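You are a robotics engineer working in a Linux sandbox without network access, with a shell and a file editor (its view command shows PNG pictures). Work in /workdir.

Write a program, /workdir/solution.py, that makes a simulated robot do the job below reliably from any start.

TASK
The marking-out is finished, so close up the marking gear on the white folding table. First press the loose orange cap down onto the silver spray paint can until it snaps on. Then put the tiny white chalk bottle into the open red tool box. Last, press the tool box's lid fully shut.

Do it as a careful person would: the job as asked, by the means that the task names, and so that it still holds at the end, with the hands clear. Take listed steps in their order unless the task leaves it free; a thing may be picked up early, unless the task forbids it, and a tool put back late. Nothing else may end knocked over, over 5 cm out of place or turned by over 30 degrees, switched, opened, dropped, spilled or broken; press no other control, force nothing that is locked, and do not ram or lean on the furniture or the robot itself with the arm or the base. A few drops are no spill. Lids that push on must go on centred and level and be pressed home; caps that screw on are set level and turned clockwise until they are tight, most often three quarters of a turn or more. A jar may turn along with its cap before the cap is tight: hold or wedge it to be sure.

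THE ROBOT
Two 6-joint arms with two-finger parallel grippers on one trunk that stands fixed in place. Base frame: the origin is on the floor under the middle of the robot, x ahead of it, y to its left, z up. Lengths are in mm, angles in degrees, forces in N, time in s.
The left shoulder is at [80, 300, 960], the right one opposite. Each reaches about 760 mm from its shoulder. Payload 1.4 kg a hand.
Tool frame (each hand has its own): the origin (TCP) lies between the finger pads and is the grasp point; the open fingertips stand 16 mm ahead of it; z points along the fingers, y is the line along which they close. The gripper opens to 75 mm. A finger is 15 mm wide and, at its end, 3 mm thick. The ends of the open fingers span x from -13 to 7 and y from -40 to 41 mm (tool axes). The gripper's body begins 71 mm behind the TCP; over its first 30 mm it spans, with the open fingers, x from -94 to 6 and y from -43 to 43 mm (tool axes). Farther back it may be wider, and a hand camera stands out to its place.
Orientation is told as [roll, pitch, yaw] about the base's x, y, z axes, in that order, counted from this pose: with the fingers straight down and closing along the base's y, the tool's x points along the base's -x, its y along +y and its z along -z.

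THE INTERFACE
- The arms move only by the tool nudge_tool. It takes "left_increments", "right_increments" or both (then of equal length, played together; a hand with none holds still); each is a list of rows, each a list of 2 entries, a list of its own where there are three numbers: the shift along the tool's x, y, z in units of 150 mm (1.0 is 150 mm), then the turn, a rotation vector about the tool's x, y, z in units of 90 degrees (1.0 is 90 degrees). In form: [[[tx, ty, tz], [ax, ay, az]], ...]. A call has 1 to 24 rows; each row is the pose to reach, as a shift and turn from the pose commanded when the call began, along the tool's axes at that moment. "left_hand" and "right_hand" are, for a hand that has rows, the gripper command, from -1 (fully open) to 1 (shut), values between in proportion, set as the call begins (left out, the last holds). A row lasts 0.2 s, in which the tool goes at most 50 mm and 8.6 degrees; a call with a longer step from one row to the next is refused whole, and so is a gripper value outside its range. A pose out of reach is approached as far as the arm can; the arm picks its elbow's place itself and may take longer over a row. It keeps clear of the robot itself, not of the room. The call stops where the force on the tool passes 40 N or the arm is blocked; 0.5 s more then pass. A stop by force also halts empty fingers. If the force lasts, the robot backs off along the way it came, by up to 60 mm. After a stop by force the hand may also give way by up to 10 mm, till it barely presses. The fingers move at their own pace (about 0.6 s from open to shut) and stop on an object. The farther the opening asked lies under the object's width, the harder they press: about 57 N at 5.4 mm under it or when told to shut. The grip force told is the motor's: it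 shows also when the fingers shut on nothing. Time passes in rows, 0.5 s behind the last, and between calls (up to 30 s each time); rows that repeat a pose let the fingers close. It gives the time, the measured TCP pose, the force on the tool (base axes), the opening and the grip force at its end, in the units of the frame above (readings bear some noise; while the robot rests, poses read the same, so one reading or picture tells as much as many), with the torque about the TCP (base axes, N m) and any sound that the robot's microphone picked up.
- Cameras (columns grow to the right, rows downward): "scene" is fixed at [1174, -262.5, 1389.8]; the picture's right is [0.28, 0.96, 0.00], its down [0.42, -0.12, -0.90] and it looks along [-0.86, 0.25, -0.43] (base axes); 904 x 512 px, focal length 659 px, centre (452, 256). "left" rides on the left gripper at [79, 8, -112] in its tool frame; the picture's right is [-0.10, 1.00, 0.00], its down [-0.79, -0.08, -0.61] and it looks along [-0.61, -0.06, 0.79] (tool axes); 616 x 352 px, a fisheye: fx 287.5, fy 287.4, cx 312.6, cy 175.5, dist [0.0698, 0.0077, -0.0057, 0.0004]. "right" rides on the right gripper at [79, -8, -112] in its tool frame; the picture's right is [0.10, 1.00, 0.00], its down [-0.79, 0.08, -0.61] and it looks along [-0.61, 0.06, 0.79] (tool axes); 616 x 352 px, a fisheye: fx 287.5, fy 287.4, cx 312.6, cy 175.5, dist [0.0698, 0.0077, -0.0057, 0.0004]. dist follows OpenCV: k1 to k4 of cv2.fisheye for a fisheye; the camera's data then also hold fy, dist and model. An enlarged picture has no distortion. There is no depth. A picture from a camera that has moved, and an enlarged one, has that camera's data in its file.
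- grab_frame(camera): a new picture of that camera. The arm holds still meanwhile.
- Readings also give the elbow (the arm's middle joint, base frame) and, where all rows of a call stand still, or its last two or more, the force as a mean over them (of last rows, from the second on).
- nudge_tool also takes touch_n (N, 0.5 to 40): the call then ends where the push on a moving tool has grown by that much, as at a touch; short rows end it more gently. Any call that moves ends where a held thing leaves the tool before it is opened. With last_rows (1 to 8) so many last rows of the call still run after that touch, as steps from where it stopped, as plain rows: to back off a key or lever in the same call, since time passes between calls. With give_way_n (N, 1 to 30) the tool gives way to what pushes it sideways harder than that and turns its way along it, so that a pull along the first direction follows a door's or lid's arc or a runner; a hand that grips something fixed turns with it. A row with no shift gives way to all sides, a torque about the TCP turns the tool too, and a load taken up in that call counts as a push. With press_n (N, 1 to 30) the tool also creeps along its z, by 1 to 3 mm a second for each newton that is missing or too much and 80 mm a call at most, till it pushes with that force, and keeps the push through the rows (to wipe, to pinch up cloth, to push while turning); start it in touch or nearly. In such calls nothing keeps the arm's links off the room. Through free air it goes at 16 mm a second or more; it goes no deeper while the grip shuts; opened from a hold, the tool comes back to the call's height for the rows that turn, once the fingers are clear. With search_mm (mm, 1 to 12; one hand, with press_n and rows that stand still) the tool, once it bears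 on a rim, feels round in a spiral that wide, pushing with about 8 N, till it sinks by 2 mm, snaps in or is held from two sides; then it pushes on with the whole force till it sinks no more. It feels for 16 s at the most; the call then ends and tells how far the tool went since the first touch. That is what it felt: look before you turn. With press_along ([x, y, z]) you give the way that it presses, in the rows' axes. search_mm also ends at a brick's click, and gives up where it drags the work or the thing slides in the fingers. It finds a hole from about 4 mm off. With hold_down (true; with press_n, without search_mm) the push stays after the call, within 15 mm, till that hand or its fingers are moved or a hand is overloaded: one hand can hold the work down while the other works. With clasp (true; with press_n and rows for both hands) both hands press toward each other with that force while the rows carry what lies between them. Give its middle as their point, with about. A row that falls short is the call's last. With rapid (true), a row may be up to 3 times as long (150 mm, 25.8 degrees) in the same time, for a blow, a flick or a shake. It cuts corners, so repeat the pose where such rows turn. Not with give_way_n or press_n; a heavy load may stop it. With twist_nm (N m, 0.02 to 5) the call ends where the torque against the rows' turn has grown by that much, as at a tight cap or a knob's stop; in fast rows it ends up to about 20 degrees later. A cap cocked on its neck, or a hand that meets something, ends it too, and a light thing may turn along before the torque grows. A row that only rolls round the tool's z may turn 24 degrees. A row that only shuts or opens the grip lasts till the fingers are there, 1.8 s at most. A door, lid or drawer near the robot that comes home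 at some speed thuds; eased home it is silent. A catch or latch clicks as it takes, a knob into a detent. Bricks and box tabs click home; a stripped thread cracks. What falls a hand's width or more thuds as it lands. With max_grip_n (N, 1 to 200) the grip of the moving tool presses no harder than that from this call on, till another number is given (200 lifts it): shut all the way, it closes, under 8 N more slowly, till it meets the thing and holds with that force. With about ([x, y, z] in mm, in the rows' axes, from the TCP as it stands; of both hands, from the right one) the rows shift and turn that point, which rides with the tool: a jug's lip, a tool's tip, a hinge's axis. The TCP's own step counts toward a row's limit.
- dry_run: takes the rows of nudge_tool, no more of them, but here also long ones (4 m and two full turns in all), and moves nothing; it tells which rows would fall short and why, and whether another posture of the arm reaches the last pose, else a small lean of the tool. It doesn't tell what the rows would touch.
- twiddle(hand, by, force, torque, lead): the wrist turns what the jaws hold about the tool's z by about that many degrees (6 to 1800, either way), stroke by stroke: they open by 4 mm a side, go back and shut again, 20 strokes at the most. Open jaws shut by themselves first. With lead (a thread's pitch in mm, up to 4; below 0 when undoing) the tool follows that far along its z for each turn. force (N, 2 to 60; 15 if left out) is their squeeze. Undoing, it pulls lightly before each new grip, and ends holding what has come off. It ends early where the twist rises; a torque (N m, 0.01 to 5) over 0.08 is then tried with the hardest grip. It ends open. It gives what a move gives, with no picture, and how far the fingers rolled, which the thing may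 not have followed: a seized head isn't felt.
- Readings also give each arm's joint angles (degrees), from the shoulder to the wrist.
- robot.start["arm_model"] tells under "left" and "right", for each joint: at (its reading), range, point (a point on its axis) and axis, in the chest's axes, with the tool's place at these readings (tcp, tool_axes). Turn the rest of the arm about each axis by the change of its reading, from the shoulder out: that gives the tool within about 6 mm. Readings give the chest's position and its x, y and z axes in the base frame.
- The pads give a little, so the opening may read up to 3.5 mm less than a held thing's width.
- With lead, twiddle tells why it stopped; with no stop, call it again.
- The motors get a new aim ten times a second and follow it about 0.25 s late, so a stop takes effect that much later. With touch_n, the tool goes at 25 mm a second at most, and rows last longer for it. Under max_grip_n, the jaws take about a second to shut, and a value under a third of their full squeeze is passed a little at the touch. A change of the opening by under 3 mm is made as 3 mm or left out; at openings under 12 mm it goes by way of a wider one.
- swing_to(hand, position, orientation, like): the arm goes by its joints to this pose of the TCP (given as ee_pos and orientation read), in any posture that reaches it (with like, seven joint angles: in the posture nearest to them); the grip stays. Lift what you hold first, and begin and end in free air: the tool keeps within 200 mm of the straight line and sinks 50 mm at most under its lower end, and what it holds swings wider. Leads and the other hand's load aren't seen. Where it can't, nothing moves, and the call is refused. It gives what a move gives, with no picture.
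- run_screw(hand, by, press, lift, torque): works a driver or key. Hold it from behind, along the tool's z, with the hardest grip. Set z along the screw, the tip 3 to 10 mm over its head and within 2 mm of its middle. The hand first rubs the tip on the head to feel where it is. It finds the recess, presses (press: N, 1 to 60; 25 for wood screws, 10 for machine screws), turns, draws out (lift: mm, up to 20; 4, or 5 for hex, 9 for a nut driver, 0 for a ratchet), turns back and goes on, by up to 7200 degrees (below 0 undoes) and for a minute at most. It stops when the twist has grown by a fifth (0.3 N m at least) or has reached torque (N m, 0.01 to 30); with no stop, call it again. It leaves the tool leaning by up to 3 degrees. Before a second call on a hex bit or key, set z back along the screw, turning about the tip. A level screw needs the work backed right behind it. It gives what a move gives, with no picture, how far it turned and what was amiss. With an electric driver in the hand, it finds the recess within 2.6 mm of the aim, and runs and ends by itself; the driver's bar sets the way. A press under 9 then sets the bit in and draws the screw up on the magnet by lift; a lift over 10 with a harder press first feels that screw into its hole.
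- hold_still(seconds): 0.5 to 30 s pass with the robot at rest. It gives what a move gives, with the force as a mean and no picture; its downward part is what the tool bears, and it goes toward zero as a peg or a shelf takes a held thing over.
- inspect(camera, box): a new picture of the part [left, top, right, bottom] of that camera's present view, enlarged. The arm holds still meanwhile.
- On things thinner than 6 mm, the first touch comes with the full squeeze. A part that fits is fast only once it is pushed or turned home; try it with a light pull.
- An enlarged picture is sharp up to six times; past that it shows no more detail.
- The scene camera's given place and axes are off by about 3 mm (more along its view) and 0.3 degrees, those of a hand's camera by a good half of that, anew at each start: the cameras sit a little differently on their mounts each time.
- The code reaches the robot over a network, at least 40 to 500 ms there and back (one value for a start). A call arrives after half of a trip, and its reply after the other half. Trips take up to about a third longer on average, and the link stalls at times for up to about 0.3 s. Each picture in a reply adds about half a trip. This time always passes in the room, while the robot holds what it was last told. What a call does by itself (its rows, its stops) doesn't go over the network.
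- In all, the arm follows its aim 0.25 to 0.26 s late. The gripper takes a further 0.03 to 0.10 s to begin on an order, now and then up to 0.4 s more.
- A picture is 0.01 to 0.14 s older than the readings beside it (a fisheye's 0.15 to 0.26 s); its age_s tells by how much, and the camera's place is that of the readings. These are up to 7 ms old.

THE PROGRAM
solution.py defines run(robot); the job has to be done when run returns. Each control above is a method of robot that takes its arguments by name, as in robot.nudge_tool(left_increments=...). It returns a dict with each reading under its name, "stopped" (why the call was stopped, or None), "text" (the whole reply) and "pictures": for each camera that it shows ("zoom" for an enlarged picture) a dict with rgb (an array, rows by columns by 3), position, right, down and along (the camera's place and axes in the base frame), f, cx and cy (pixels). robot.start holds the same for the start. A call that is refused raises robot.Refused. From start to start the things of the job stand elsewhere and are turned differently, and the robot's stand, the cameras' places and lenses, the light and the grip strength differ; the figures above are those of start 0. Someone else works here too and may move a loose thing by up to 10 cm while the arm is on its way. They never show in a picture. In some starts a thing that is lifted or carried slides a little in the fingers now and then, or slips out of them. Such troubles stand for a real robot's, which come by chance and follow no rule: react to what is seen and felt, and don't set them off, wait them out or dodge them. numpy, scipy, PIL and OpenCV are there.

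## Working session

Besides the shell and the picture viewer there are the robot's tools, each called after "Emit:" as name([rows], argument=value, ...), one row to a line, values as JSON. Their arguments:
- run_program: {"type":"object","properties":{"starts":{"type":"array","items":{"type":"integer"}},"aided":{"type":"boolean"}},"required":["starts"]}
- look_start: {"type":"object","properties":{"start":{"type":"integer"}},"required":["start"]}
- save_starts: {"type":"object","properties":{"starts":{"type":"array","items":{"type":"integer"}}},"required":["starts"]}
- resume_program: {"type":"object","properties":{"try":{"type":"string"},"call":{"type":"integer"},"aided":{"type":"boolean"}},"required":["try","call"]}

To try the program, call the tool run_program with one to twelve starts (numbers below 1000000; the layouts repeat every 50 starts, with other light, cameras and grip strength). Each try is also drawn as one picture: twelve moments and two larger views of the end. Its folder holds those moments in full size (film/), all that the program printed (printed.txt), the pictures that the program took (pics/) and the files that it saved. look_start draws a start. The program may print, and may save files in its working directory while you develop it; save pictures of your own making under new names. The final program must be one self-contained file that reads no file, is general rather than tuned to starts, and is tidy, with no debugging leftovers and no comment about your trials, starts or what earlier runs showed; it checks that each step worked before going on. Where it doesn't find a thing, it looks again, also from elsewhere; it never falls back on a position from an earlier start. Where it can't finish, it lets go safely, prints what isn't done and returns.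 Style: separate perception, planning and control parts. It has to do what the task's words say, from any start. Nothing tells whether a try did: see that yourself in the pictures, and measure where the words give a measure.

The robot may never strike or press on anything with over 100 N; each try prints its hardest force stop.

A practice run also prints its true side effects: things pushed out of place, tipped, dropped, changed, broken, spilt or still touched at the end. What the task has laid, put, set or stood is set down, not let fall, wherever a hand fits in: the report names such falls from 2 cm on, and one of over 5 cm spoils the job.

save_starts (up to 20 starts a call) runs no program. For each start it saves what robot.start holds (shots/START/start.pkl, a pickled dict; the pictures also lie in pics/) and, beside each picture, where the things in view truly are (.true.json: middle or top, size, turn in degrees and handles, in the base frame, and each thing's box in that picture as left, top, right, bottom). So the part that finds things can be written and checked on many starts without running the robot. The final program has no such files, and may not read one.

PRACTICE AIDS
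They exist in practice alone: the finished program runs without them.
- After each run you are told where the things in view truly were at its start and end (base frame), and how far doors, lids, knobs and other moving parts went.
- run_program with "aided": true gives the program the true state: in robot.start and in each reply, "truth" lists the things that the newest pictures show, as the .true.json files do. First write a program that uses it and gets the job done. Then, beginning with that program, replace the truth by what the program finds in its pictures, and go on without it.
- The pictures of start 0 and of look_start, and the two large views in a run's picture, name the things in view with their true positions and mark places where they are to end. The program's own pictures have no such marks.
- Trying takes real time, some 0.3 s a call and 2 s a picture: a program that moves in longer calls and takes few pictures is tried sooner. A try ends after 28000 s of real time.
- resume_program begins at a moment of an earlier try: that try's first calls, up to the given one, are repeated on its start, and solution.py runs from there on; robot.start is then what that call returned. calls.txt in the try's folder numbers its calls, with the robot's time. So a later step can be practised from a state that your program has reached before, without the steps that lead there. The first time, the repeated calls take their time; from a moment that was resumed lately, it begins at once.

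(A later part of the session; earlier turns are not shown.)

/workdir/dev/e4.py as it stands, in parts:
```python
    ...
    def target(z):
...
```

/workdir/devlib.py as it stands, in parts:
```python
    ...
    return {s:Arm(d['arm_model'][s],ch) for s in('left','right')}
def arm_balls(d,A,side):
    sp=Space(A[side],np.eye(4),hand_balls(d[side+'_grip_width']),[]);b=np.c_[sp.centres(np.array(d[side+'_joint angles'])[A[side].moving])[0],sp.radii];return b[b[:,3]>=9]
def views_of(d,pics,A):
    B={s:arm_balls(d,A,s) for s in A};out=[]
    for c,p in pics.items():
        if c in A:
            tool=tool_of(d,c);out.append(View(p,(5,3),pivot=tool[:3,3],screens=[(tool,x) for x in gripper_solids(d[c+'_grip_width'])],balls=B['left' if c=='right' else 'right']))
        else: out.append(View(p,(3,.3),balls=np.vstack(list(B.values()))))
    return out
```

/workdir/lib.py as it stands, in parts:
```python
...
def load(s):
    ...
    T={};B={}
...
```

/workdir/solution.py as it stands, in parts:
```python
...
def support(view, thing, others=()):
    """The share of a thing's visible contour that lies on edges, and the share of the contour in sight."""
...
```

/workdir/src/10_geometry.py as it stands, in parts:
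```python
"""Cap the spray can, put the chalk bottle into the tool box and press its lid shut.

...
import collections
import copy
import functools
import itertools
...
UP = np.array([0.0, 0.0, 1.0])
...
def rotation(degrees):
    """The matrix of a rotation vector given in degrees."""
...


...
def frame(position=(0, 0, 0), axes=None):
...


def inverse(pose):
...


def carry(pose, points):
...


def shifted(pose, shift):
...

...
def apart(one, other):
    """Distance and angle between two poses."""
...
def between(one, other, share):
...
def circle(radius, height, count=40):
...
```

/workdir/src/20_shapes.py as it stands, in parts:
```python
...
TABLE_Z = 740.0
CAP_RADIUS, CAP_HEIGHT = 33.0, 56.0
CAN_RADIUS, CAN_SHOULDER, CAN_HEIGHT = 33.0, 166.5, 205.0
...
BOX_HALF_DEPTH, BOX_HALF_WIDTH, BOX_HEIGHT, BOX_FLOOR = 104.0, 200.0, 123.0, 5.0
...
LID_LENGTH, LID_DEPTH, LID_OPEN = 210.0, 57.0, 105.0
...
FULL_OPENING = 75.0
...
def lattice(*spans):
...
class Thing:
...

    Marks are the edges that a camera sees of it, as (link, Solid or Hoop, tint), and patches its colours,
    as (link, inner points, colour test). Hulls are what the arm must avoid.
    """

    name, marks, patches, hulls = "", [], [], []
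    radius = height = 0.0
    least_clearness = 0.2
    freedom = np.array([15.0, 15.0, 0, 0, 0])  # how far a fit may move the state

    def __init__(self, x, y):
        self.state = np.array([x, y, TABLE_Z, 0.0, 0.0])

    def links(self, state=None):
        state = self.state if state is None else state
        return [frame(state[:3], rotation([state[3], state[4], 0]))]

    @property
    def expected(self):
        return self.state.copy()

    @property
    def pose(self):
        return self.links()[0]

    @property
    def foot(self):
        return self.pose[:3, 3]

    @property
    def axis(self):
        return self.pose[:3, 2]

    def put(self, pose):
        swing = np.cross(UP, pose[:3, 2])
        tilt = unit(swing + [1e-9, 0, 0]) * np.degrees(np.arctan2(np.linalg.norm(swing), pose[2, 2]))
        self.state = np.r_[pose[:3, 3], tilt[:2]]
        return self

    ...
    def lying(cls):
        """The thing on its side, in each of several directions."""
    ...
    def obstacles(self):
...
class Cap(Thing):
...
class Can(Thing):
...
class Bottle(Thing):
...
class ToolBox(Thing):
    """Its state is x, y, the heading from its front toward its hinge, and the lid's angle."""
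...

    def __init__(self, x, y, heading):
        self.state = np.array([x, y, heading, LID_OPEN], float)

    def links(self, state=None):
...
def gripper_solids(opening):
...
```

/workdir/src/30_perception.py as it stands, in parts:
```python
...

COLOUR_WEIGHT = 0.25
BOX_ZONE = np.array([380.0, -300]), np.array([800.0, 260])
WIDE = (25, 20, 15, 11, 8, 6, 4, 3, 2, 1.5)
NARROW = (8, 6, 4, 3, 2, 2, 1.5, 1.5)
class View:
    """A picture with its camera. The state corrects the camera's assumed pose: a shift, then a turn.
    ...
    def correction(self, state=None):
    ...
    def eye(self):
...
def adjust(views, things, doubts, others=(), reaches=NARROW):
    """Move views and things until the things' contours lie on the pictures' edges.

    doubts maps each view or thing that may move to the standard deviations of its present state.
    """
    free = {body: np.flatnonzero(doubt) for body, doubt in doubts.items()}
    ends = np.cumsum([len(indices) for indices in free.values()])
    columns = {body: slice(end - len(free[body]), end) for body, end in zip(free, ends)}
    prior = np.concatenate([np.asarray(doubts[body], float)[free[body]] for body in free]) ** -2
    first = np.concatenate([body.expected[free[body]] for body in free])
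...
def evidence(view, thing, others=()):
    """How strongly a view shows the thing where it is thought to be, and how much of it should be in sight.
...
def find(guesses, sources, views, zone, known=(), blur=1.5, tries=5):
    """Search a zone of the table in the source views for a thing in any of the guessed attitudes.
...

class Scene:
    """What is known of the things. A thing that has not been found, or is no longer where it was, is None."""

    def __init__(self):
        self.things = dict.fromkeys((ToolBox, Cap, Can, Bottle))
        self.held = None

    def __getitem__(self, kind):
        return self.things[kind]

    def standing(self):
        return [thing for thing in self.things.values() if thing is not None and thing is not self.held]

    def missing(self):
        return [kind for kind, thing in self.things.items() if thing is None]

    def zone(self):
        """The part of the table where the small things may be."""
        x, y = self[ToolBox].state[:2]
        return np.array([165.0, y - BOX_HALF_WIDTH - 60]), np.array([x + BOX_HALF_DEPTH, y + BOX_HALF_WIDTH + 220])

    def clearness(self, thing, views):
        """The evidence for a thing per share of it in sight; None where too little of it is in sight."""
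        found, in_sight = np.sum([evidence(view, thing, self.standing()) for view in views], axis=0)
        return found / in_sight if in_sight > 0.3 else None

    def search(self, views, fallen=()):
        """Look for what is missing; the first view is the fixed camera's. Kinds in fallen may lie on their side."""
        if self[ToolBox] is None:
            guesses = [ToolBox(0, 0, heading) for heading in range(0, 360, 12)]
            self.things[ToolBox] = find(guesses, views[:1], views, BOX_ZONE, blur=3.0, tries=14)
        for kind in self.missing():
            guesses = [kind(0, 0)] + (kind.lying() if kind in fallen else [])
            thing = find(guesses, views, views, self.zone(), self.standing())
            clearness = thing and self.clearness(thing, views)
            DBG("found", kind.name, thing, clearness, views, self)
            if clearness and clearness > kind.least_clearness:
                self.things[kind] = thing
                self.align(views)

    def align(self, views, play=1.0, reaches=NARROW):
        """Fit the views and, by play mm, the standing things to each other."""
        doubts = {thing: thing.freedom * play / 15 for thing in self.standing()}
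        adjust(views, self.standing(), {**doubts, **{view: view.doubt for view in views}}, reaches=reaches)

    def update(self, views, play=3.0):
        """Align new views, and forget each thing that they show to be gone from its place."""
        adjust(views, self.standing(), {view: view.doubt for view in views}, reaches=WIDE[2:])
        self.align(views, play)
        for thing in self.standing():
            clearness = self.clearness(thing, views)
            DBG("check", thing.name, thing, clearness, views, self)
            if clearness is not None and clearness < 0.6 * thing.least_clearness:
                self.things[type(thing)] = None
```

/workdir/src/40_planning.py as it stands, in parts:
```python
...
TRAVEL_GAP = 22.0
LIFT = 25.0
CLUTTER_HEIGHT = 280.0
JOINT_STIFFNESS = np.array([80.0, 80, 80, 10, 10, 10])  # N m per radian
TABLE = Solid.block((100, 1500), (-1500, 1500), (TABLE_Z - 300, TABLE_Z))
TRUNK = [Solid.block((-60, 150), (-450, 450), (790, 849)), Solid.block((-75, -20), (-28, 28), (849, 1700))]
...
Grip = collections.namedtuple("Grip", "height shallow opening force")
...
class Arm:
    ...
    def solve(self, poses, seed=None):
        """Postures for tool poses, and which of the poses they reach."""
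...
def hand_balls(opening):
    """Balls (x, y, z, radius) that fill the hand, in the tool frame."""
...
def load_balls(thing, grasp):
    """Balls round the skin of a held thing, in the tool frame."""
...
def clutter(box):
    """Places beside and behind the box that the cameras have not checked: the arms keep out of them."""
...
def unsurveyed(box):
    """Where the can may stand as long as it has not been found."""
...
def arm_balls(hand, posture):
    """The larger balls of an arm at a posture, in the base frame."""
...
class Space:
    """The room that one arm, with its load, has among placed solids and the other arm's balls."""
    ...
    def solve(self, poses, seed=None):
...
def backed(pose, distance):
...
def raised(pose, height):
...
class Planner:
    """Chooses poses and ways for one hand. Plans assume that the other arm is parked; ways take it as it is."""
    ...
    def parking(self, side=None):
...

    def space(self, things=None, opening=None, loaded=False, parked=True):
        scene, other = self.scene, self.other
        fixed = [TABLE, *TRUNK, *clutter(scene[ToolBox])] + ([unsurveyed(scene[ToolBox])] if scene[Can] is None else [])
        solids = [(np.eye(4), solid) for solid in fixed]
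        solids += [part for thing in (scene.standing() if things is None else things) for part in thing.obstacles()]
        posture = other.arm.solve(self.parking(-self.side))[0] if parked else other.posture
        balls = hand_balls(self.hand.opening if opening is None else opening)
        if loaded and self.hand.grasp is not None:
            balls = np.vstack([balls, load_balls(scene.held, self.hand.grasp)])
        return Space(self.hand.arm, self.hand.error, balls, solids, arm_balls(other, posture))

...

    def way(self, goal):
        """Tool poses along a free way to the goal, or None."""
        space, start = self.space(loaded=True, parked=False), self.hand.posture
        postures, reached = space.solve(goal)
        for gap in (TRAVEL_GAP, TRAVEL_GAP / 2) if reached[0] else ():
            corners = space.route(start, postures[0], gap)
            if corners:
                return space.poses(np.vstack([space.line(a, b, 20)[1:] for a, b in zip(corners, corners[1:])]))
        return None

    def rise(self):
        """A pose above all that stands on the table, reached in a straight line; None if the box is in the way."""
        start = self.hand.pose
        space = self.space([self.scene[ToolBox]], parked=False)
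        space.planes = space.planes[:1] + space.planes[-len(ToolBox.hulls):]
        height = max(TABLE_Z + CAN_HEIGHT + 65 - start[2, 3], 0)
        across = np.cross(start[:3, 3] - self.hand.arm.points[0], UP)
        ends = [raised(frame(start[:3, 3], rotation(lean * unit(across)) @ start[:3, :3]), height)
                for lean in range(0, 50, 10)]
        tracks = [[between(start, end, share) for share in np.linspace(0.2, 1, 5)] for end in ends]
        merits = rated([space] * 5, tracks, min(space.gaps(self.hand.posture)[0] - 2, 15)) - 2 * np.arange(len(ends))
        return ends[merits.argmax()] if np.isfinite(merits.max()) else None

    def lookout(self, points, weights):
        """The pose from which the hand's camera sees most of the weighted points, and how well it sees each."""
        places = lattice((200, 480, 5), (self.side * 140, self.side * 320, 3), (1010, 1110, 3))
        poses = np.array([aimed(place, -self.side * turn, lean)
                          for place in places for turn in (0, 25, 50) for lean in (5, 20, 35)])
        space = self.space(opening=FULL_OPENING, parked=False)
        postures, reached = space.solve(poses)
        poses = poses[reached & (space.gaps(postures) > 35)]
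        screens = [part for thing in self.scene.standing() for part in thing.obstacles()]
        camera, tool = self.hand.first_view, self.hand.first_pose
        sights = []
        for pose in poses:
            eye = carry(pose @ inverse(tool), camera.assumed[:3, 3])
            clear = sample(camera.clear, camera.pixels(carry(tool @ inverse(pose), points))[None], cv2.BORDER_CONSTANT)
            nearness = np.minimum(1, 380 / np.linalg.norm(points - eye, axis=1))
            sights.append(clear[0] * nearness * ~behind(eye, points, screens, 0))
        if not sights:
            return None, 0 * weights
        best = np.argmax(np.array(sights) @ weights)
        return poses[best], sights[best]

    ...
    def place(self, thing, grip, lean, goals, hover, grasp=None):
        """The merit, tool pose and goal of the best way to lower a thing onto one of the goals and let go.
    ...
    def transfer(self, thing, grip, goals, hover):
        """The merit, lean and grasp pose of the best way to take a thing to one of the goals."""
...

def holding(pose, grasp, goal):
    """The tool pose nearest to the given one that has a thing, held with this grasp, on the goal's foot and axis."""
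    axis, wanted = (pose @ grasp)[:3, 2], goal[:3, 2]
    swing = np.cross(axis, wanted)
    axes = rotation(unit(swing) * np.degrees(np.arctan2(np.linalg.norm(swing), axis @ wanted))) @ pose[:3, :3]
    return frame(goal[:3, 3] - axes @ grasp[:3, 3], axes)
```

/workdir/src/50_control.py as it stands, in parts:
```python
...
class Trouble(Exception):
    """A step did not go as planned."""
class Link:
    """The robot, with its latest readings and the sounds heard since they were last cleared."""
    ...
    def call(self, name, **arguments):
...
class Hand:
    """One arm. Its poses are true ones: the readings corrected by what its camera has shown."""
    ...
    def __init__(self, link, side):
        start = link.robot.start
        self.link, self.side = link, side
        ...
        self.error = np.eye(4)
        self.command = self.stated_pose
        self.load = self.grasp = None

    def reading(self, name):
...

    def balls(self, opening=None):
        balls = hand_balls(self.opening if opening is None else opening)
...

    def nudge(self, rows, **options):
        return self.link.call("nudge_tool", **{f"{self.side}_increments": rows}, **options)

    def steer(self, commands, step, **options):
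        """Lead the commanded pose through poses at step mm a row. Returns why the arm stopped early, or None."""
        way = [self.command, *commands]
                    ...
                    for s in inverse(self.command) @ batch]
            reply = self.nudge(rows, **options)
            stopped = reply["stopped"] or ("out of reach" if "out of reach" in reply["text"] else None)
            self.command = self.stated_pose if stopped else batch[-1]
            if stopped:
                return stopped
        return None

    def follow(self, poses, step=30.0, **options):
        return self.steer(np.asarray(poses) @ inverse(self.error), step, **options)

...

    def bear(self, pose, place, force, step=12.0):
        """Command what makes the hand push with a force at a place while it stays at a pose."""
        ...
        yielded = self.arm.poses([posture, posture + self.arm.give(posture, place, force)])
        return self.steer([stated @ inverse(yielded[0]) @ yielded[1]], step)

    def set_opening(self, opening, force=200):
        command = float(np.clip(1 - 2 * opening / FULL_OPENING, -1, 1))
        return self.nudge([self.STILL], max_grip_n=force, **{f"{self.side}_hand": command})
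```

```bash
cd /workdir && python - <<'E'
s=open('src/30_perception.py').read()
s=s[:s.index('class Scene:')]+'''class Scene:
    """What is known of the things, kept up to date from views. Lost ones are not where they were last seen."""

    def __init__(self):
        self.box, self.cap, self.can, self.bottle = self.things = ToolBox(0, 0, 0), Cap(0, 0), Can(0, 0), Bottle(0, 0)
        self.lost = set(self.things)
        self.held = None

    def standing(self):
        return [thing for thing in self.things if thing not in self.lost and thing is not self.held]

    def zone(self):
        """The part of the table where the small things may be."""
        x, y = self.box.state[:2]
        return np.array([165.0, y - BOX_HALF_WIDTH - 60]), np.array([x + BOX_HALF_DEPTH, y + BOX_HALF_WIDTH + 220])

    def clearness(self, thing, views):
        """The best evidence for a thing per share of it in sight; None where too little of it is in sight."""
        shown = [evidence(view, thing, self.standing()) for view in views]
        return max((found / in_sight for found, in_sight in shown if in_sight > 0.35), default=None)

    def search_box(self, views):
        """Find the box; the first view is the fixed camera's."""
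        guesses = [ToolBox(0, 0, heading, self.box.angle) for heading in range(0, 360, 12)]
        found = find(guesses, views[:1], views, BOX_ZONE, blur=3.0, tries=14)
        DBG("box", self.box, found, views, self)
        if found is not None and (self.clearness(found, views) or 0) > found.least_clearness:
            self.box.state = found.state
            self.lost.discard(self.box)

    def search(self, thing, views, fallen):
        """Find a small thing; one that may have fallen is also sought on its side."""
        guesses = [type(thing)(0, 0)] + (thing.lying() if fallen else [])
        found = find(guesses, views, views, self.zone(), self.standing())
        DBG("found", thing, found, views, self)
        if found is not None and (self.clearness(found, views) or 0) > found.least_clearness:
            thing.state = found.state
            self.lost.discard(thing)
            self.align(views, 5.0)

    def align(self, views, play):
        """Fit the views and, by about play mm, the standing things to each other."""
        doubts = {thing: thing.freedom * play / 15 for thing in self.standing()}
        adjust(views, self.standing(), {**doubts, **{view: view.doubt for view in views}})

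    def update(self, views, play):
        """Align new views, and take as lost each thing that they do not show in its place."""
        adjust(views, self.standing(), {view: view.doubt for view in views}, reaches=WIDE)
        self.align(views, play)
        for thing in self.standing():
            clearness = self.clearness(thing, views)
            DBG("check", thing, thing, views, self)
            if clearness is not None and clearness < 0.6 * thing.least_clearness:
                self.lost.add(thing)

    def measure_lid(self, views):
        """Find the lid's angle anew."""
        def shown(angle):
            self.box.angle = angle
            return sum(evidence(view, self.box)[0] for view in views)

        self.box.angle = max(np.linspace(0, LID_OPEN, 36), key=shown)
        doubts = {view: view.doubt for view in views}
        adjust(views, self.standing(), {self.box: [6, 6, 2, 6], **doubts}, reaches=WIDE[2:])
        return self.box.angle

    def measure_held(self, view):
        """Fit the held thing, which may have slid in the fingers, and tell how clearly it shows."""
        adjust([view], [self.held], {self.held: [5, 5, 5, 6, 6]}, reaches=(36, 28) + WIDE)
        found, in_sight = evidence(view, self.held)
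        DBG("held", self.held, self.held, [view], self)
        return found / max(in_sight, 0.1)


'''
open('src/30_perception.py','w').write(s)

s=open('src/20_shapes.py').read()
s=s.replace('''    def __init__(self, x, y, heading):
        self.state = np.array([x, y, heading, LID_OPEN], float)
''','''    def __init__(self, x, y, heading, angle=LID_OPEN):
        self.state = np.array([x, y, heading, angle], float)

    @property
    def angle(self):
        return self.state[3]

    @angle.setter
    def angle(self, angle):
        self.state[3] = angle

    def contains(self, thing):
        x, y, z = carry(inverse(self.pose), thing.middle)
        return abs(x) < BOX_HALF_DEPTH and abs(y) < BOX_HALF_WIDTH and z < BOX_HEIGHT
''')
s=s.replace('''    freedom = np.array([15.0, 15.0, 0, 0, 0])  # how far a fit may move the state
''','')
s=s.replace('''    def put(self, pose):''','''    @property
    def middle(self):
        return self.foot + self.axis * self.height / 2

    @property
    def on_its_side(self):
        return abs(self.axis[2]) < 0.7

    @property
    def freedom(self):
        """How far a fit may move each part of the state of a thing that rests on the table."""
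        return np.array([15.0, 15.0, 0, 10 * self.on_its_side, 10 * self.on_its_side])

    def put(self, pose):''')
s=s.replace('''    def links(self, state=None):
        state = self.state if state is None else state
        return [frame(state[:3], rotation([state[3], state[4], 0]))]
''','''    def links(self, state=None):
        state = self.state if state is None else state
        return [frame(state[:3], rotation([state[3], state[4], 0]))]
''')
open('src/20_shapes.py','w').write(s)

s=open('src/40_planning.py').read()
s=s.replace("self.scene[ToolBox]","self.scene.box").replace("scene[ToolBox]","scene.box")
a=s.index("    def space(self, things=None");b=s.index("    def way(self, goal):")
s=s[:a]+'''    def space(self, things=None, opening=None, present=False, wary=True):
        """The room among the things. The present room has the other arm as it is and the hand's load."""
        scene, other = self.scene, self.other
        fixed = [TABLE, *TRUNK]
        if wary:
            fixed += clutter(scene.box) + ([unsurveyed(scene.box)] if scene.can in scene.lost else [])
        solids = [(np.eye(4), solid) for solid in fixed]
        solids += [part for thing in (self.others() if things is None else things) for part in thing.obstacles()]
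        posture = other.posture if present else other.arm.solve(self.parking(-self.side))[0]
        balls = hand_balls(self.hand.opening if opening is None else opening)
        if present and self.hand.grasp is not None:
            balls = np.vstack([balls, load_balls(scene.held, self.hand.grasp)])
        return Space(self.hand.arm, self.hand.error, balls, solids, arm_balls(other, posture))

    def others(self, *things):
        """The obstacles besides the given things. A lost box still counts where it was."""
        return [thing for thing in dict.fromkeys([self.scene.box, *self.scene.standing()]) if thing not in things]

'''+s[b:]
s=s.replace("self.space(loaded=True, parked=False)","self.space(present=True)")
s=s.replace('''        space = self.space([self.scene.box], parked=False)
        space.planes = space.planes[:1] + space.planes[-len(ToolBox.hulls):]
''','''        space = self.space(present=True, wary=False)
''').replace("self.space(opening=FULL_OPENING, parked=False)","self.space(present=True)")
s=s.replace('''        box = copy.deepcopy(self.scene.box)
        box.state[3] = angle
        return box
''','''        return ToolBox(*self.scene.box.state[:3], angle)
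''')
s=s.replace('''def holding(pose, grasp, goal):''','''def grip_for(thing):
    if isinstance(thing, Bottle):
        return Grip(36, 9, 55, 15) if thing.on_its_side else Grip(42, 0, 55, 15)
    return Grip(38, 0, FULL_OPENING, 25) if isinstance(thing, Cap) else Grip(135, 0, FULL_OPENING, 40)


def seat(can):
    """The pose of the cap when it is home on the can."""
    return raised(can.pose, CAN_SHOULDER)


def box_spots(box, thing):
    """Poses on the box's floor, well clear of the walls, for a thing in its present attitude."""
    middles = carry(box.pose, lattice((-50, 50, 3), (-130, 130, 5), (BOX_FLOOR, BOX_FLOOR, 1)))
    poses = [one.pose for one in thing.lying()[::2]] if thing.on_its_side else [type(thing)(0, 0).pose]
    return [shifted(pose, middle - TABLE_Z * UP - pose[:3, 2] * [1, 1, 0] * thing.height / 2)
            for middle in middles for pose in poses]


def room_for(thing, pose, things):
    """The least distance from a thing at a pose to the given things."""
    balls = load_balls(thing, pose)
    return min(((carry(inverse(place), balls[:, :3]) @ solid.planes[:, :3].T + solid.planes[:, 3]).max(axis=1)
                - balls[:, 3]).min() for other in things for place, solid in other.obstacles())


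def capping_room(scene, can):
    """The room that the cap has on its way down onto the can."""
    return min(room_for(scene.cap, raised(seat(can), height), [scene.box]) for height in (0, CAP_HOVER))


def can_spots(scene):
    """Poses for the can a short way off that leave more room for capping, the roomiest first."""
    cans = [Can(*(scene.can.foot + shift)[:2]) for shift in circle(38, 0, 16)]
    others = [thing for thing in scene.standing() if thing is not scene.can]
    cans = [can for can in cans if room_for(can, can.pose, others) > 10]
    return [can.pose for can in sorted(cans, key=lambda can: -capping_room(scene, can))[:3]]


def cap_spots(scene, near, lying):
    """Free poses for the cap near a place on the table: upright, or on its side."""
    poses = [one.pose for one in Cap.lying()] if lying else [Cap(0, 0).pose]
    others = [thing for thing in scene.standing() if thing is not scene.cap]
    places = sorted(np.vstack([[0, 0, 0], circle(45, 0, 8)]) + near * [1, 1, 0],
                    key=lambda place: -min(room_for(scene.cap, Cap(*place[:2]).pose, others), 60))
    return [shifted(pose, place - pose[:3, 2] * [1, 1, 0] * CAP_HEIGHT / 2) for place in places[:2] for pose in poses]


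def search_points(scene):
    """Places where a small thing may be, each weighted by how much it matters to see it."""
    low, high = scene.zone()
    points = lattice((low[0], high[0], 11), (low[1], high[1], 14), (TABLE_Z + 35, TABLE_Z + 35, 1))
    before_box = points[:, 0] < scene.box.state[0] - BOX_HALF_DEPTH
    return points, np.where(before_box, 1.0, 0.25) * np.exp(-0.5 * ((points[:, 1] - scene.box.state[1] - 60) / 220) ** 2)


def lid_spots(box):
    """Places on the shut lid to press on, far from the hinge first."""
    lid = ToolBox(*box.state[:3], 0).links()[1]
    return carry(lid, [(x, y, LID_DEPTH) for x in (-180, -140) for y in (-60, 60, -130, 130) if x < -150 or abs(y) > 99]
                 + [(-100, y, LID_DEPTH) for y in (-140, 140)])


def holding(pose, grasp, goal):''')
s=s.replace("LIFT = 25.0\n","LIFT = 25.0\nCAP_HOVER = 54.0\n")
open('src/40_planning.py','w').write(s)

s=open('src/50_control.py').read()
s=s.replace('''        self.load = self.grasp = None
''','''        self.doubt = (5.0, 3.0)
        self.grasp = self.grip = self.lean = None
        self.first_pose = self.pose
        self.first_view = self.view(start["pictures"][side])
''')
a=s.index("    def balls(self");b=s.index("    def nudge(")
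s=s[:a]+'''    def view(self, picture=None, balls=np.zeros((0, 4))):
        picture = picture or self.link.call("grab_frame", camera=self.side)["pictures"][self.side]
        return View(picture, self.doubt, self.pose @ inverse(self.stated_pose), self.pose[:3, 3],
                    [(self.pose, solid) for solid in gripper_solids(self.opening)], balls)

    def learn(self, view):
        """Take over the correction of a view that was made at the present pose."""
        self.error = inverse(self.stated_pose) @ view.correction() @ self.pose
        self.doubt = (3.0, 1.5)

'''+s[b:]
a=s.index("    def follow(self");b=s.index("    def bear(")
s=s[:a]+'''    def follow(self, poses, step=30.0):
        self.steer(np.asarray(poses) @ inverse(self.error), step)

    def settle(self, target, within=1.0, tries=4):
        """Work off what the joints' friction leaves between the hand and its target."""
        for _ in range(tries):
            distance, angle = apart(self.pose, target)
            if distance < within and angle < 1.5 * within:
                return
            if apart(self.command, self.stated_pose)[0] > 22:
                self.steer([self.stated_pose], 15.0)
                raise Trouble(f"the {self.side} hand is held up by something")
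            miss = inverse(self.stated_pose) @ target @ inverse(self.error)
            self.steer([self.command @ between(np.eye(4), miss, 0.8)], 15.0)

    def go(self, target, step=8.0):
        self.follow([target], step)
        self.settle(target)

'''+s[b:]
s=s.replace('''Returns why the arm stopped early, or None."""''','''Raises Trouble if the arm stops early."""''').replace('''            if stopped:
                return stopped
        return None
''','''            if stopped:
                raise Trouble(f"the {self.side} arm stopped: {stopped}")
''').replace("def steer(self, commands, step, **options):","def steer(self, commands, step):").replace("self.nudge(rows, **options)\n","self.nudge(rows)\n")
s=s.replace("        return self.steer([stated @ inverse(yielded[0]) @ yielded[1]], step)\n",'''        self.steer([stated @ inverse(yielded[0]) @ yielded[1]], step)

    def press(self, pose, place, sound, least, most):
        """Push straight down at a place, harder step by step, with at least the least force and until the sound.

        The push ends early if the hand sinks with nothing under it. Returns whether the sound was heard.
        """
        aim = pose.copy()
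        for force in np.arange(2.0, most + 1, 3.0):
            self.bear(aim, place, -force * UP)
            aim[:2, 3] += 0.7 * (pose[:2, 3] - self.pose[:2, 3])
            DBG("press", force, self.pose[:3, 3] - pose[:3, 3], self.link.sounds)
            if (sound in self.link.sounds and force >= least) or self.pose[2, 3] < pose[2, 3] - 14:
                break
        self.follow([raised(pose, self.pose[2, 3] - pose[2, 3])], 8.0)
        return sound in self.link.sounds
''')
s=s.replace('        return self.nudge([self.STILL], max_grip_n','        self.nudge([self.STILL], max_grip_n')
open('src/50_control.py','w').write(s)
E
cat > src/60_job.py <<'E'
# =============================================================================================
# The job
# =============================================================================================

class Job:
    """The three steps. Each may be begun again after a trouble, from whatever state the things are in."""

    ATTEMPTS = 6

    def __init__(self, robot):
        self.link, self.scene = Link(robot), Scene()
        self.hands = [Hand(self.link, side) for side in ("left", "right")]
        self.planners = {hand: Planner(self.scene, hand, self.other(hand)) for hand in self.hands}
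        self.handled = set()
        self.cap_home = None

    def other(self, hand):
        return self.hands[1 - self.hands.index(hand)]

    @property
    def carrier(self):
        return next((hand for hand in self.hands if hand.grasp is not None), None)

    # ---- Looking ----

    def hand_view(self, hand, picture=None):
        other = self.other(hand)
        view = hand.view(picture, arm_balls(other, other.posture))
        if hand.grasp is not None:
            view.own_screens += self.scene.held.put(hand.pose @ hand.grasp).obstacles()
        return view

    def fixed_view(self, picture=None):
        """A view from the fixed camera, enlarged to the part of the table that matters."""
        balls = np.vstack([arm_balls(hand, hand.posture) for hand in self.hands])
        if picture is None:
            box = working_window(View(self.link.robot.start["pictures"]["scene"], SCENE_DOUBT), self.scene)
            picture = self.link.call("inspect", camera="scene", box=box)["pictures"]["zoom"]
        return View(picture, SCENE_DOUBT, balls=balls)

    def all_views(self):
        return [self.fixed_view(), *(self.hand_view(hand) for hand in self.hands)]

    def learn(self, views):
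        for hand, view in zip(self.hands, views[1:]):
            hand.learn(view)

    def look(self, hand, *needed):
        """Correct the hand's pose and its grasp from its camera, and make sure that the needed things are there."""
        scene = self.scene
        view, lost = self.hand_view(hand), set(scene.lost)
        scene.update([view], 3.0)
        if scene.lost != lost:
            scene.lost = lost
            views = self.all_views()
            scene.update(views, 3.0)
            view = views[1 + self.hands.index(hand)]
        for thing in scene.lost.intersection([scene.box, scene.can, *needed]):
            raise Trouble(f"the {thing.name} is not where it was")
        hand.learn(view)
        if hand.grasp is not None:
            self.check_hold(hand)
            del view.own_screens[-len(scene.held.hulls):]
            scene.held.put(hand.pose @ hand.grasp)
            if scene.measure_held(view) > scene.held.least_clearness:
                hand.grasp = inverse(hand.pose) @ scene.held.pose

    def survey(self, *needed):
        """Look over the table from ever new places until the needed things are found."""
        scene = self.scene
        needed = {scene.box, scene.can, *needed} - {scene.held}
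        points, weights = search_points(scene)
        for _ in range(4):
            for hand in self.hands:
                self.rise(hand)
            for hand in self.hands:
                pose, sight = self.planners[hand].lookout(points, weights)
                if pose is not None:
                    self.travel(hand, pose)
                weights = weights * (1 - 0.85 * sight)
            views = self.all_views()
            if scene.box in self.handled:
                scene.measure_lid(views)
            scene.update(views, 12.0)
            if scene.box in scene.lost:
                scene.search_box(views)
            for thing in scene.things[1:]:
                if thing in scene.lost and scene.box not in scene.lost:
                    scene.search(thing, views, thing in self.handled and thing is not scene.can)
            self.learn(views)
            if not needed & scene.lost:
                return
        raise Trouble("not found: " + ", ".join(thing.name for thing in needed & scene.lost))

    def find_box(self):
        """Find the box before anything moves."""
        pictures = self.link.robot.start["pictures"]
        views = [self.fixed_view(pictures["scene"]), *(self.hand_view(hand, pictures[hand.side]) for hand in self.hands)]
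        for _ in range(3):
            self.scene.search_box(views)
            if self.scene.box not in self.scene.lost:
                return
        raise Trouble("not found: tool box")

    # ---- Moving ----

    def travel(self, hand, goal):
        way = self.planners[hand].way(goal)
        if way is None:
            raise Trouble(f"the {hand.side} hand has no free way")
        hand.follow(way)
        hand.settle(goal, 2.0, 1)

    def rise(self, hand):
        pose = self.planners[hand].rise()
        if pose is not None and apart(pose, hand.pose)[0] > 10:
            hand.follow([pose], 20.0)

    def park(self, hand):
        pose = self.planners[hand].parking()
        if apart(pose, hand.pose)[0] > 25:
            self.travel(hand, pose)

    def best_hand(self, plan):
        """The hand whose planner gives the plan of most merit, and the rest of that plan; None if neither can."""
        plans = [(plan(planner), hand) for hand, planner in self.planners.items()]
        (merit, *rest), hand = max(plans, key=lambda entry: entry[0][0])
        DBG("plan", hand.side, [round(float(p[0][0]), 1) for p in plans], rest)
        return (hand, *rest) if np.isfinite(merit) else None

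    # ---- Handling ----

    def check_hold(self, hand):
        thing = self.scene.held
        if hand.opening < thing.radius:
            self.scene.held = hand.grasp = None
            self.scene.lost.add(thing)
            raise Trouble(f"the {thing.name} is not in the fingers")

    def pick_up(self, thing, goals, hover):
        """Take a thing in a way that lets it be lowered onto one of the goals. Returns whether there is one."""
        grip = grip_for(thing)
        plan = goals and self.best_hand(lambda planner: planner.transfer(thing, grip, goals, hover))
        if not plan:
            return False
        hand, lean, pose = plan
        relative = inverse(thing.pose) @ pose
        self.park(self.other(hand))
        hand.set_opening(grip.opening)
        self.travel(hand, backed(pose, 70))
        for distance in (35, 0):
            self.look(hand, thing)
            hand.go(backed(thing.pose @ relative, distance))
        self.handled.add(thing)
        hand.set_opening(0, grip.force)
        self.scene.held, hand.grasp, hand.grip, hand.lean = thing, inverse(hand.pose) @ thing.pose, grip, lean
        self.check_hold(hand)
        hand.follow([raised(hand.pose, LIFT)], 8.0)
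        self.look(hand)
        return True

    def bring(self, support, goals, hover):
        """Bring the held thing to just above one of the goals, which go with the support if it is seen to be off.

        Returns the tool pose that has it on the goal, or None if the hand cannot get it there as it is held.
        """
        hand = self.carrier
        merit, pose, goal = self.planners[hand].place(self.scene.held, hand.grip, hand.lean, goals, hover, hand.grasp)
        if not np.isfinite(merit):
            return None
        relative = inverse(support.pose) @ goal
        self.park(self.other(hand))
        self.travel(hand, raised(pose, hover))
        for height in (hover, hover / 3, 5.0):
            self.look(hand, support)
            pose = holding(pose, hand.grasp, support.pose @ relative)
            hand.go(raised(pose, height), 6.0)
        self.look(hand, support)
        return holding(pose, hand.grasp, support.pose @ relative)

    def release(self, hand):
        """Open the fingers and draw them back from a thing that rests on something."""
        self.check_hold(hand)
        self.scene.held.put(hand.pose @ hand.grasp)
        self.scene.held = hand.grasp = None
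        hand.set_opening(hand.grip.opening)
        hand.follow([backed(hand.pose, 60)], 10.0)

    def set_down(self, goals):
        """Set the held thing down on one of the goals, on the table or in the box."""
        hand, thing = self.carrier, self.scene.held
        pose = self.bring(self.scene.box, goals, LIFT)
        if pose is None:
            raise Trouble(f"there is no way to set the {thing.name} down")
        hand.follow([raised(pose, -3.0)], 3.0)
        resting = pose @ hand.grasp
        self.release(hand)
        thing.put(resting)
        self.look(hand, thing)

    def press_on(self, thing, points, sound, least):
        """Press with the shut fingertips on one of the points of a thing. Returns whether the sound was heard."""
        plan = self.best_hand(lambda planner: planner.press(points, [thing]))
        if plan is None:
            raise Trouble(f"there is no way to press on the {thing.name}")
        hand, pose = plan
        relative = inverse(thing.pose) @ pose
        self.park(self.other(hand))
        hand.set_opening(0, 20)
        self.travel(hand, raised(pose, 35))
        self.look(hand, thing)
        pose = thing.pose @ relative
        hand.go(raised(pose, 6))
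        heard = hand.press(pose, carry(pose, [6, 0, 16]), sound, least, 32)
        hand.follow([raised(pose, 35)], 10.0)
        return heard

    # ---- The steps ----

    def fetch_cap(self):
        """Take the cap so that it can go on the can. If need be, first stand it up or make room round the can."""
        scene = self.scene
        if capping_room(scene, scene.can) > 8 and self.pick_up(scene.cap, [seat(scene.can)], CAP_HOVER):
            return
        if scene.cap.axis[2] > 0.7:
            choices = [(scene.can, can_spots(scene))]
        else:
            choices = [(scene.cap, cap_spots(scene, self.cap_home, lying)) for lying in (False, True)]
        for thing, goals in choices:
            if self.pick_up(thing, goals, LIFT):
                self.set_down(goals)
                raise Trouble(f"the {thing.name} had to be set down elsewhere first")
        raise Trouble("there is no way to bring the cap onto the can")

    def cap_can(self):
        scene = self.scene
        cap, can = scene.cap, scene.can
        if self.cap_home is None:
            self.cap_home = cap.foot
        if scene.held is not cap and cap.foot[2] > TABLE_Z + CAN_SHOULDER / 2:
            self.press_on(cap, [cap.foot + CAP_HEIGHT * UP], "snap", 0)
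        else:
            if scene.held is not cap:
                self.fetch_cap()
            hand, pose = self.carrier, self.bring(can, [seat(can)], CAP_HOVER)
            if pose is None:
                self.set_down(cap_spots(scene, self.cap_home, False))
                raise Trouble("the cap had to be gripped anew")
            self.link.sounds = ""
            hand.press(pose, pose[:3, 3], "snap", 0, 26)
            self.release(hand)
            cap.put(seat(can))
            self.look(hand, cap)
        if "snap" not in self.link.sounds:
            raise Trouble("the cap did not snap on")

    def stow_bottle(self):
        scene = self.scene
        box, bottle = scene.box, scene.bottle
        if scene.held is not bottle:
            if box.contains(bottle):
                return
            if not self.pick_up(bottle, box_spots(box, bottle), LIFT):
                raise Trouble("there is no way to bring the bottle into the box")
        self.set_down(box_spots(box, bottle))
        if not box.contains(bottle):
            raise Trouble("the bottle is not in the box")

    def lower_lid(self):
        box = self.scene.box
        plan = self.best_hand(Planner.pinch_lid) or self.best_hand(Planner.take_handle)
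        if plan is None:
            raise Trouble("there is no way to take hold of the lid")
        hand, plan = plan
        planned_for = box.pose
        self.park(self.other(hand))
        hand.set_opening(plan.opening)
        self.travel(hand, backed(plan.gripped[0], 50))
        self.look(hand)
        moved = box.pose @ inverse(planned_for)
        self.handled.add(box)
        hand.go(moved @ plan.gripped[0])
        hand.set_opening(0, plan.force)
        if hand.opening < 2:
            hand.set_opening(plan.opening)
            hand.follow([backed(hand.pose, 50)], 10.0)
            raise Trouble("the fingers missed the lid")
        hand.follow(moved @ plan.gripped[1:], 6.0)
        hand.set_opening(plan.release)
        hand.follow(moved @ plan.loose, 6.0)
        box.angle = 0.0
        self.rise(hand)

    def shut_lid(self):
        scene = self.scene
        if scene.box.angle > 20:
            self.link.sounds = ""
            self.lower_lid()
            self.survey()
            if scene.box.angle > 20:
                raise Trouble("the lid is still open")
        caught = self.press_on(scene.box, lid_spots(scene.box), "click", 14)
        self.survey()
        if scene.box.angle > (4 if caught else 1.5):
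            raise Trouble("the lid is not fully shut")

    def persist(self, step, *needed):
        """Do a step; after a trouble look at everything again and go on from there."""
        for attempt in range(self.ATTEMPTS):
            try:
                if attempt or self.scene.lost.intersection(needed):
                    self.survey(*needed)
                return step()
            except Trouble as trouble:
                print(f"{step.__name__}: {trouble}")
                self.take_stock()
        raise Trouble("it went wrong too often")

    def take_stock(self):
        """After a trouble: note a thing that has left the fingers, and open hands that hold nothing."""
        for hand in self.hands:
            with contextlib.suppress(Trouble):
                if hand.grasp is not None:
                    self.check_hold(hand)
            if hand.grasp is None and hand.opening < 2:
                hand.set_opening(40)

    def clear_away(self):
        """Set down what is still held, and take both hands away from the things."""
        with contextlib.suppress(Trouble):
            if self.scene.held is not None:
                self.set_down([self.scene.held_from])
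        for hand in self.hands:
            with contextlib.suppress(Trouble):
                self.rise(hand)
                self.park(hand)


def run(robot):
    job = Job(robot)
    scene = job.scene
    steps = [("press the cap onto the can", job.cap_can, [scene.cap]),
             ("put the chalk bottle into the tool box", job.stow_bottle, [scene.bottle]),
             ("press the lid shut", job.shut_lid, [])]
    try:
        job.find_box()
        while steps:
            job.persist(steps[0][1], *steps[0][2])
            steps.pop(0)
    except Trouble as trouble:
        print(f"Stopped: {trouble}. Not done: {'; '.join(step[0] for step in steps)}.")
    job.clear_away()
E
python - <<'E'
s=open('/workdir/src/10_geometry.py').read()
s=s.replace("import copy\n","import contextlib\nimport copy\n");open('/workdir/src/10_geometry.py','w').write(s)
s=open('/workdir/src/30_perception.py').read()
s=s.replace("COLOUR_WEIGHT = 0.25\n","COLOUR_WEIGHT = 0.25\nSCENE_DOUBT = (3.0, 0.3)  # mm and degrees by which the fixed camera is off\n")
s=s.replace("        self.held = None\n\n    def standing","        self.held = self.held_from = None\n\n    def standing")
s+='''def working_window(view, scene):
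    """The part of a picture, as left, top, right and bottom, that shows the box and the table before it."""
    low, high = scene.zone()
    corners = lattice((low[0], high[0], 2), (low[1], high[1] - 100, 2), (TABLE_Z, TABLE_Z + CAN_HEIGHT, 2))
    links = scene.box.links()
    corners = np.vstack([corners, *(carry(links[link], solid.corners) for link, solid in scene.box.hulls)])
    pixels = view.pixels(corners)
    return np.clip([pixels.min(axis=0) - 12, pixels.max(axis=0) + 12], 0, view.size).astype(int).ravel().tolist()


'''
open('/workdir/src/30_perception.py','w').write(s)
s=open('/workdir/src/60_job.py').read()
s=s.replace("        self.handled.add(thing)\n","        self.handled.add(thing)\n        self.scene.held_from = thing.pose\n")
open('/workdir/src/60_job.py','w').write(s)
E
cat > dev/dbg.py <<'E'

import pickle as _pickle, time as _time
np.set_printoptions(precision=1,suppress=True,linewidth=200)
LOG=[];TRUTH={};_F=open('debug.txt','w');_T0=_time.time();SNAPS=[]
NAMES={'cap':'marking paint cap','can':'marking paint can','bottle':'chalk bottle','tool box':'tool box'}
def _w(*a): print(f"[{len(LOG)} {_time.process_time():.0f}s]",*a,file=_F,flush=True)
_call=Link.call
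def _logged(self,name,**a):
    r=_call(self,name,**a)
    for t in r.get('truth',[]) or []: TRUTH[t['name']]=t
    LOG.append((name,{k:(v if 'increments' not in k else [len(v),v[-1]]) for k,v in a.items()},dict(r)))
    if r.get('heard') or r.get('stopped'): _w('EVENT',r.get('heard'),r.get('stopped'))
    for k in('left_hand','right_hand'):
        if k in a: _w('grip',k,round(a[k],2),r[k[:-4]+'grip_width'],r[k[:-4]+'finger_force'],r[k[:-4]+'ee_pos'])
    return r
Link.call=_logged
def DBG(tag,*a):
    if tag in('box','found','check','held'):
        thing,found,views,scene=a
        if found is None: return _w(tag,thing.name,None)
        t=TRUTH.get(NAMES[thing.name]);mid=found.middle if thing.name!='tool box' else found.foot+[0,0,61]
        ev=[evidence(v,found,scene.standing() if tag!='held' else ()) for v in views]
        _w(tag,thing.name,found.state,'err',mid-t['centre'] if t else '',' '.join(f"{e/max(s,.01):.2f}({s:.1f})" for e,s in ev),*([v.state for v in views] if thing.name=='tool box' else []))
        SNAPS.append((len(LOG),tag,thing.name,found.state.copy(),[(v.assumed,v.correction()) for v in views]))
    elif tag=='plan':
        def f(x):
            if isinstance(x,np.ndarray): return f"{x[:3,3]} z{x[:3,2].round(2).tolist()}"
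            if isinstance(x,LidPlan): return f(x.gripped[0])+f(x.gripped[-1])+f(x.loose[-1])
            return x
        _w(tag,a[0],a[1],*map(f,a[2]))
    else: _w(tag,*a)
_print=print
_run=run
def run(robot):
    for t in robot.start.get('truth',[]): TRUTH[t['name']]=t
    try: _run(robot)
    finally: _pickle.dump((dict(robot.start),LOG),open('log.pkl','wb'));_pickle.dump(SNAPS,open('snaps.pkl','wb'));_w('end')
E
cat > mk.sh <<'E'
#!/bin/sh
cd /workdir && cat src/[1-6]*.py dev/dbg.py > solution.py && python -m pyflakes solution.py 2>/dev/null; python -m py_compile solution.py
E
chmod +x mk.sh; ./mk.sh; sed -i 's/^DBG=\[\]/def DBG(*a): pass/; s/\[1-5\]/[1-6]/' devlib.py; sed -i 's/^def arm_balls(d,A,side)/def arm_balls_d(d,A,side)/; s/B={s:arm_balls(d,A,s)/B={s:arm_balls_d(d,A,s)/' devlib.py
```

```text
(no output)
```

Emit:
run_program(starts=[3], aided=true)

```text
start 3: the program ran to its end; ended at 81 s after 36 calls; force stops 0; side effects: none; picture: runs/016_start3/film.png
truly, at the start (base frame, mm): marking paint can middle [379.0, 79.0, 842.0], turned -87.0 degrees; chalk bottle middle [295.0, -49.0, 777.0], turned 165.0 degrees; tool box middle [530.0, -40.0, 801.0], turned -90.0 degrees; tool box lid middle [705.0, -40.0, 957.0], turned to 105.0 degrees (shut 0.0, open 105.0); delivery note middle [420.0, 340.0, 740.0], its own corners [[346.0, 181.0, 740.0], [552.0, 225.0, 740.0], [494.0, 499.0, 740.0], [288.0, 455.0, 740.0]], 100% lying open; travel mug lid middle [600.0, 465.0, 938.0], turned 0.0 degrees; travel mug middle [600.0, 465.0, 833.0], turned 0.0 degrees; marking paint cap middle [260.0, 100.0, 768.0], turned 0.0 degrees; white screw carton middle [472.0, -515.0, 875.0], turned -4.0 degrees; anchor box middle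 [810.0, 220.0, 777.0], turned -12.0 degrees; folding plan table middle [578.0, 667.0, 370.0], turned 0.0 degrees; orange carton back flap middle [744.0, -490.0, 918.0], turned to 118.0 degrees (shut 0.0, open 200.0)
truly, at the end (base frame, mm): marking paint can middle [379.0, 79.0, 842.0], turned -87.0 degrees; chalk bottle middle [295.0, -49.0, 777.0], turned 165.0 degrees; tool box middle [530.0, -40.0, 801.0], turned -90.0 degrees; tool box lid middle [705.0, -40.0, 957.0], turned to 105.0 degrees (shut 0.0, open 105.0); marking paint cap middle [260.0, 100.0, 768.0], turned 0.0 degrees; delivery note middle [420.0, 340.0, 740.0], its own corners [[346.0, 181.0, 740.0], [552.0, 225.0, 740.0], [494.0, 499.0, 740.0], [288.0, 455.0, 740.0]], 100% lying open
truly, parts that move: tool box lid turns from 0 (shut) to 105 (open) degrees: 105 at the start, 105 to 105 on the way, 105 at the end; orange carton back flap turns from 0 (shut) to 200 (open) degrees: 118 at the start, 118 to 118 on the way, 118 at the end
cap_can: the right hand has no free way
cap_can: the right hand has no free way
cap_can: the right hand has no free way
cap_can: the right hand has no free way
cap_can: the right hand has no free way
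cap_can: the right hand has no free way
Stopped: it went wrong too often. Not done: press the cap onto the can; put the chalk bottle into the tool box; press the lid shut.
```

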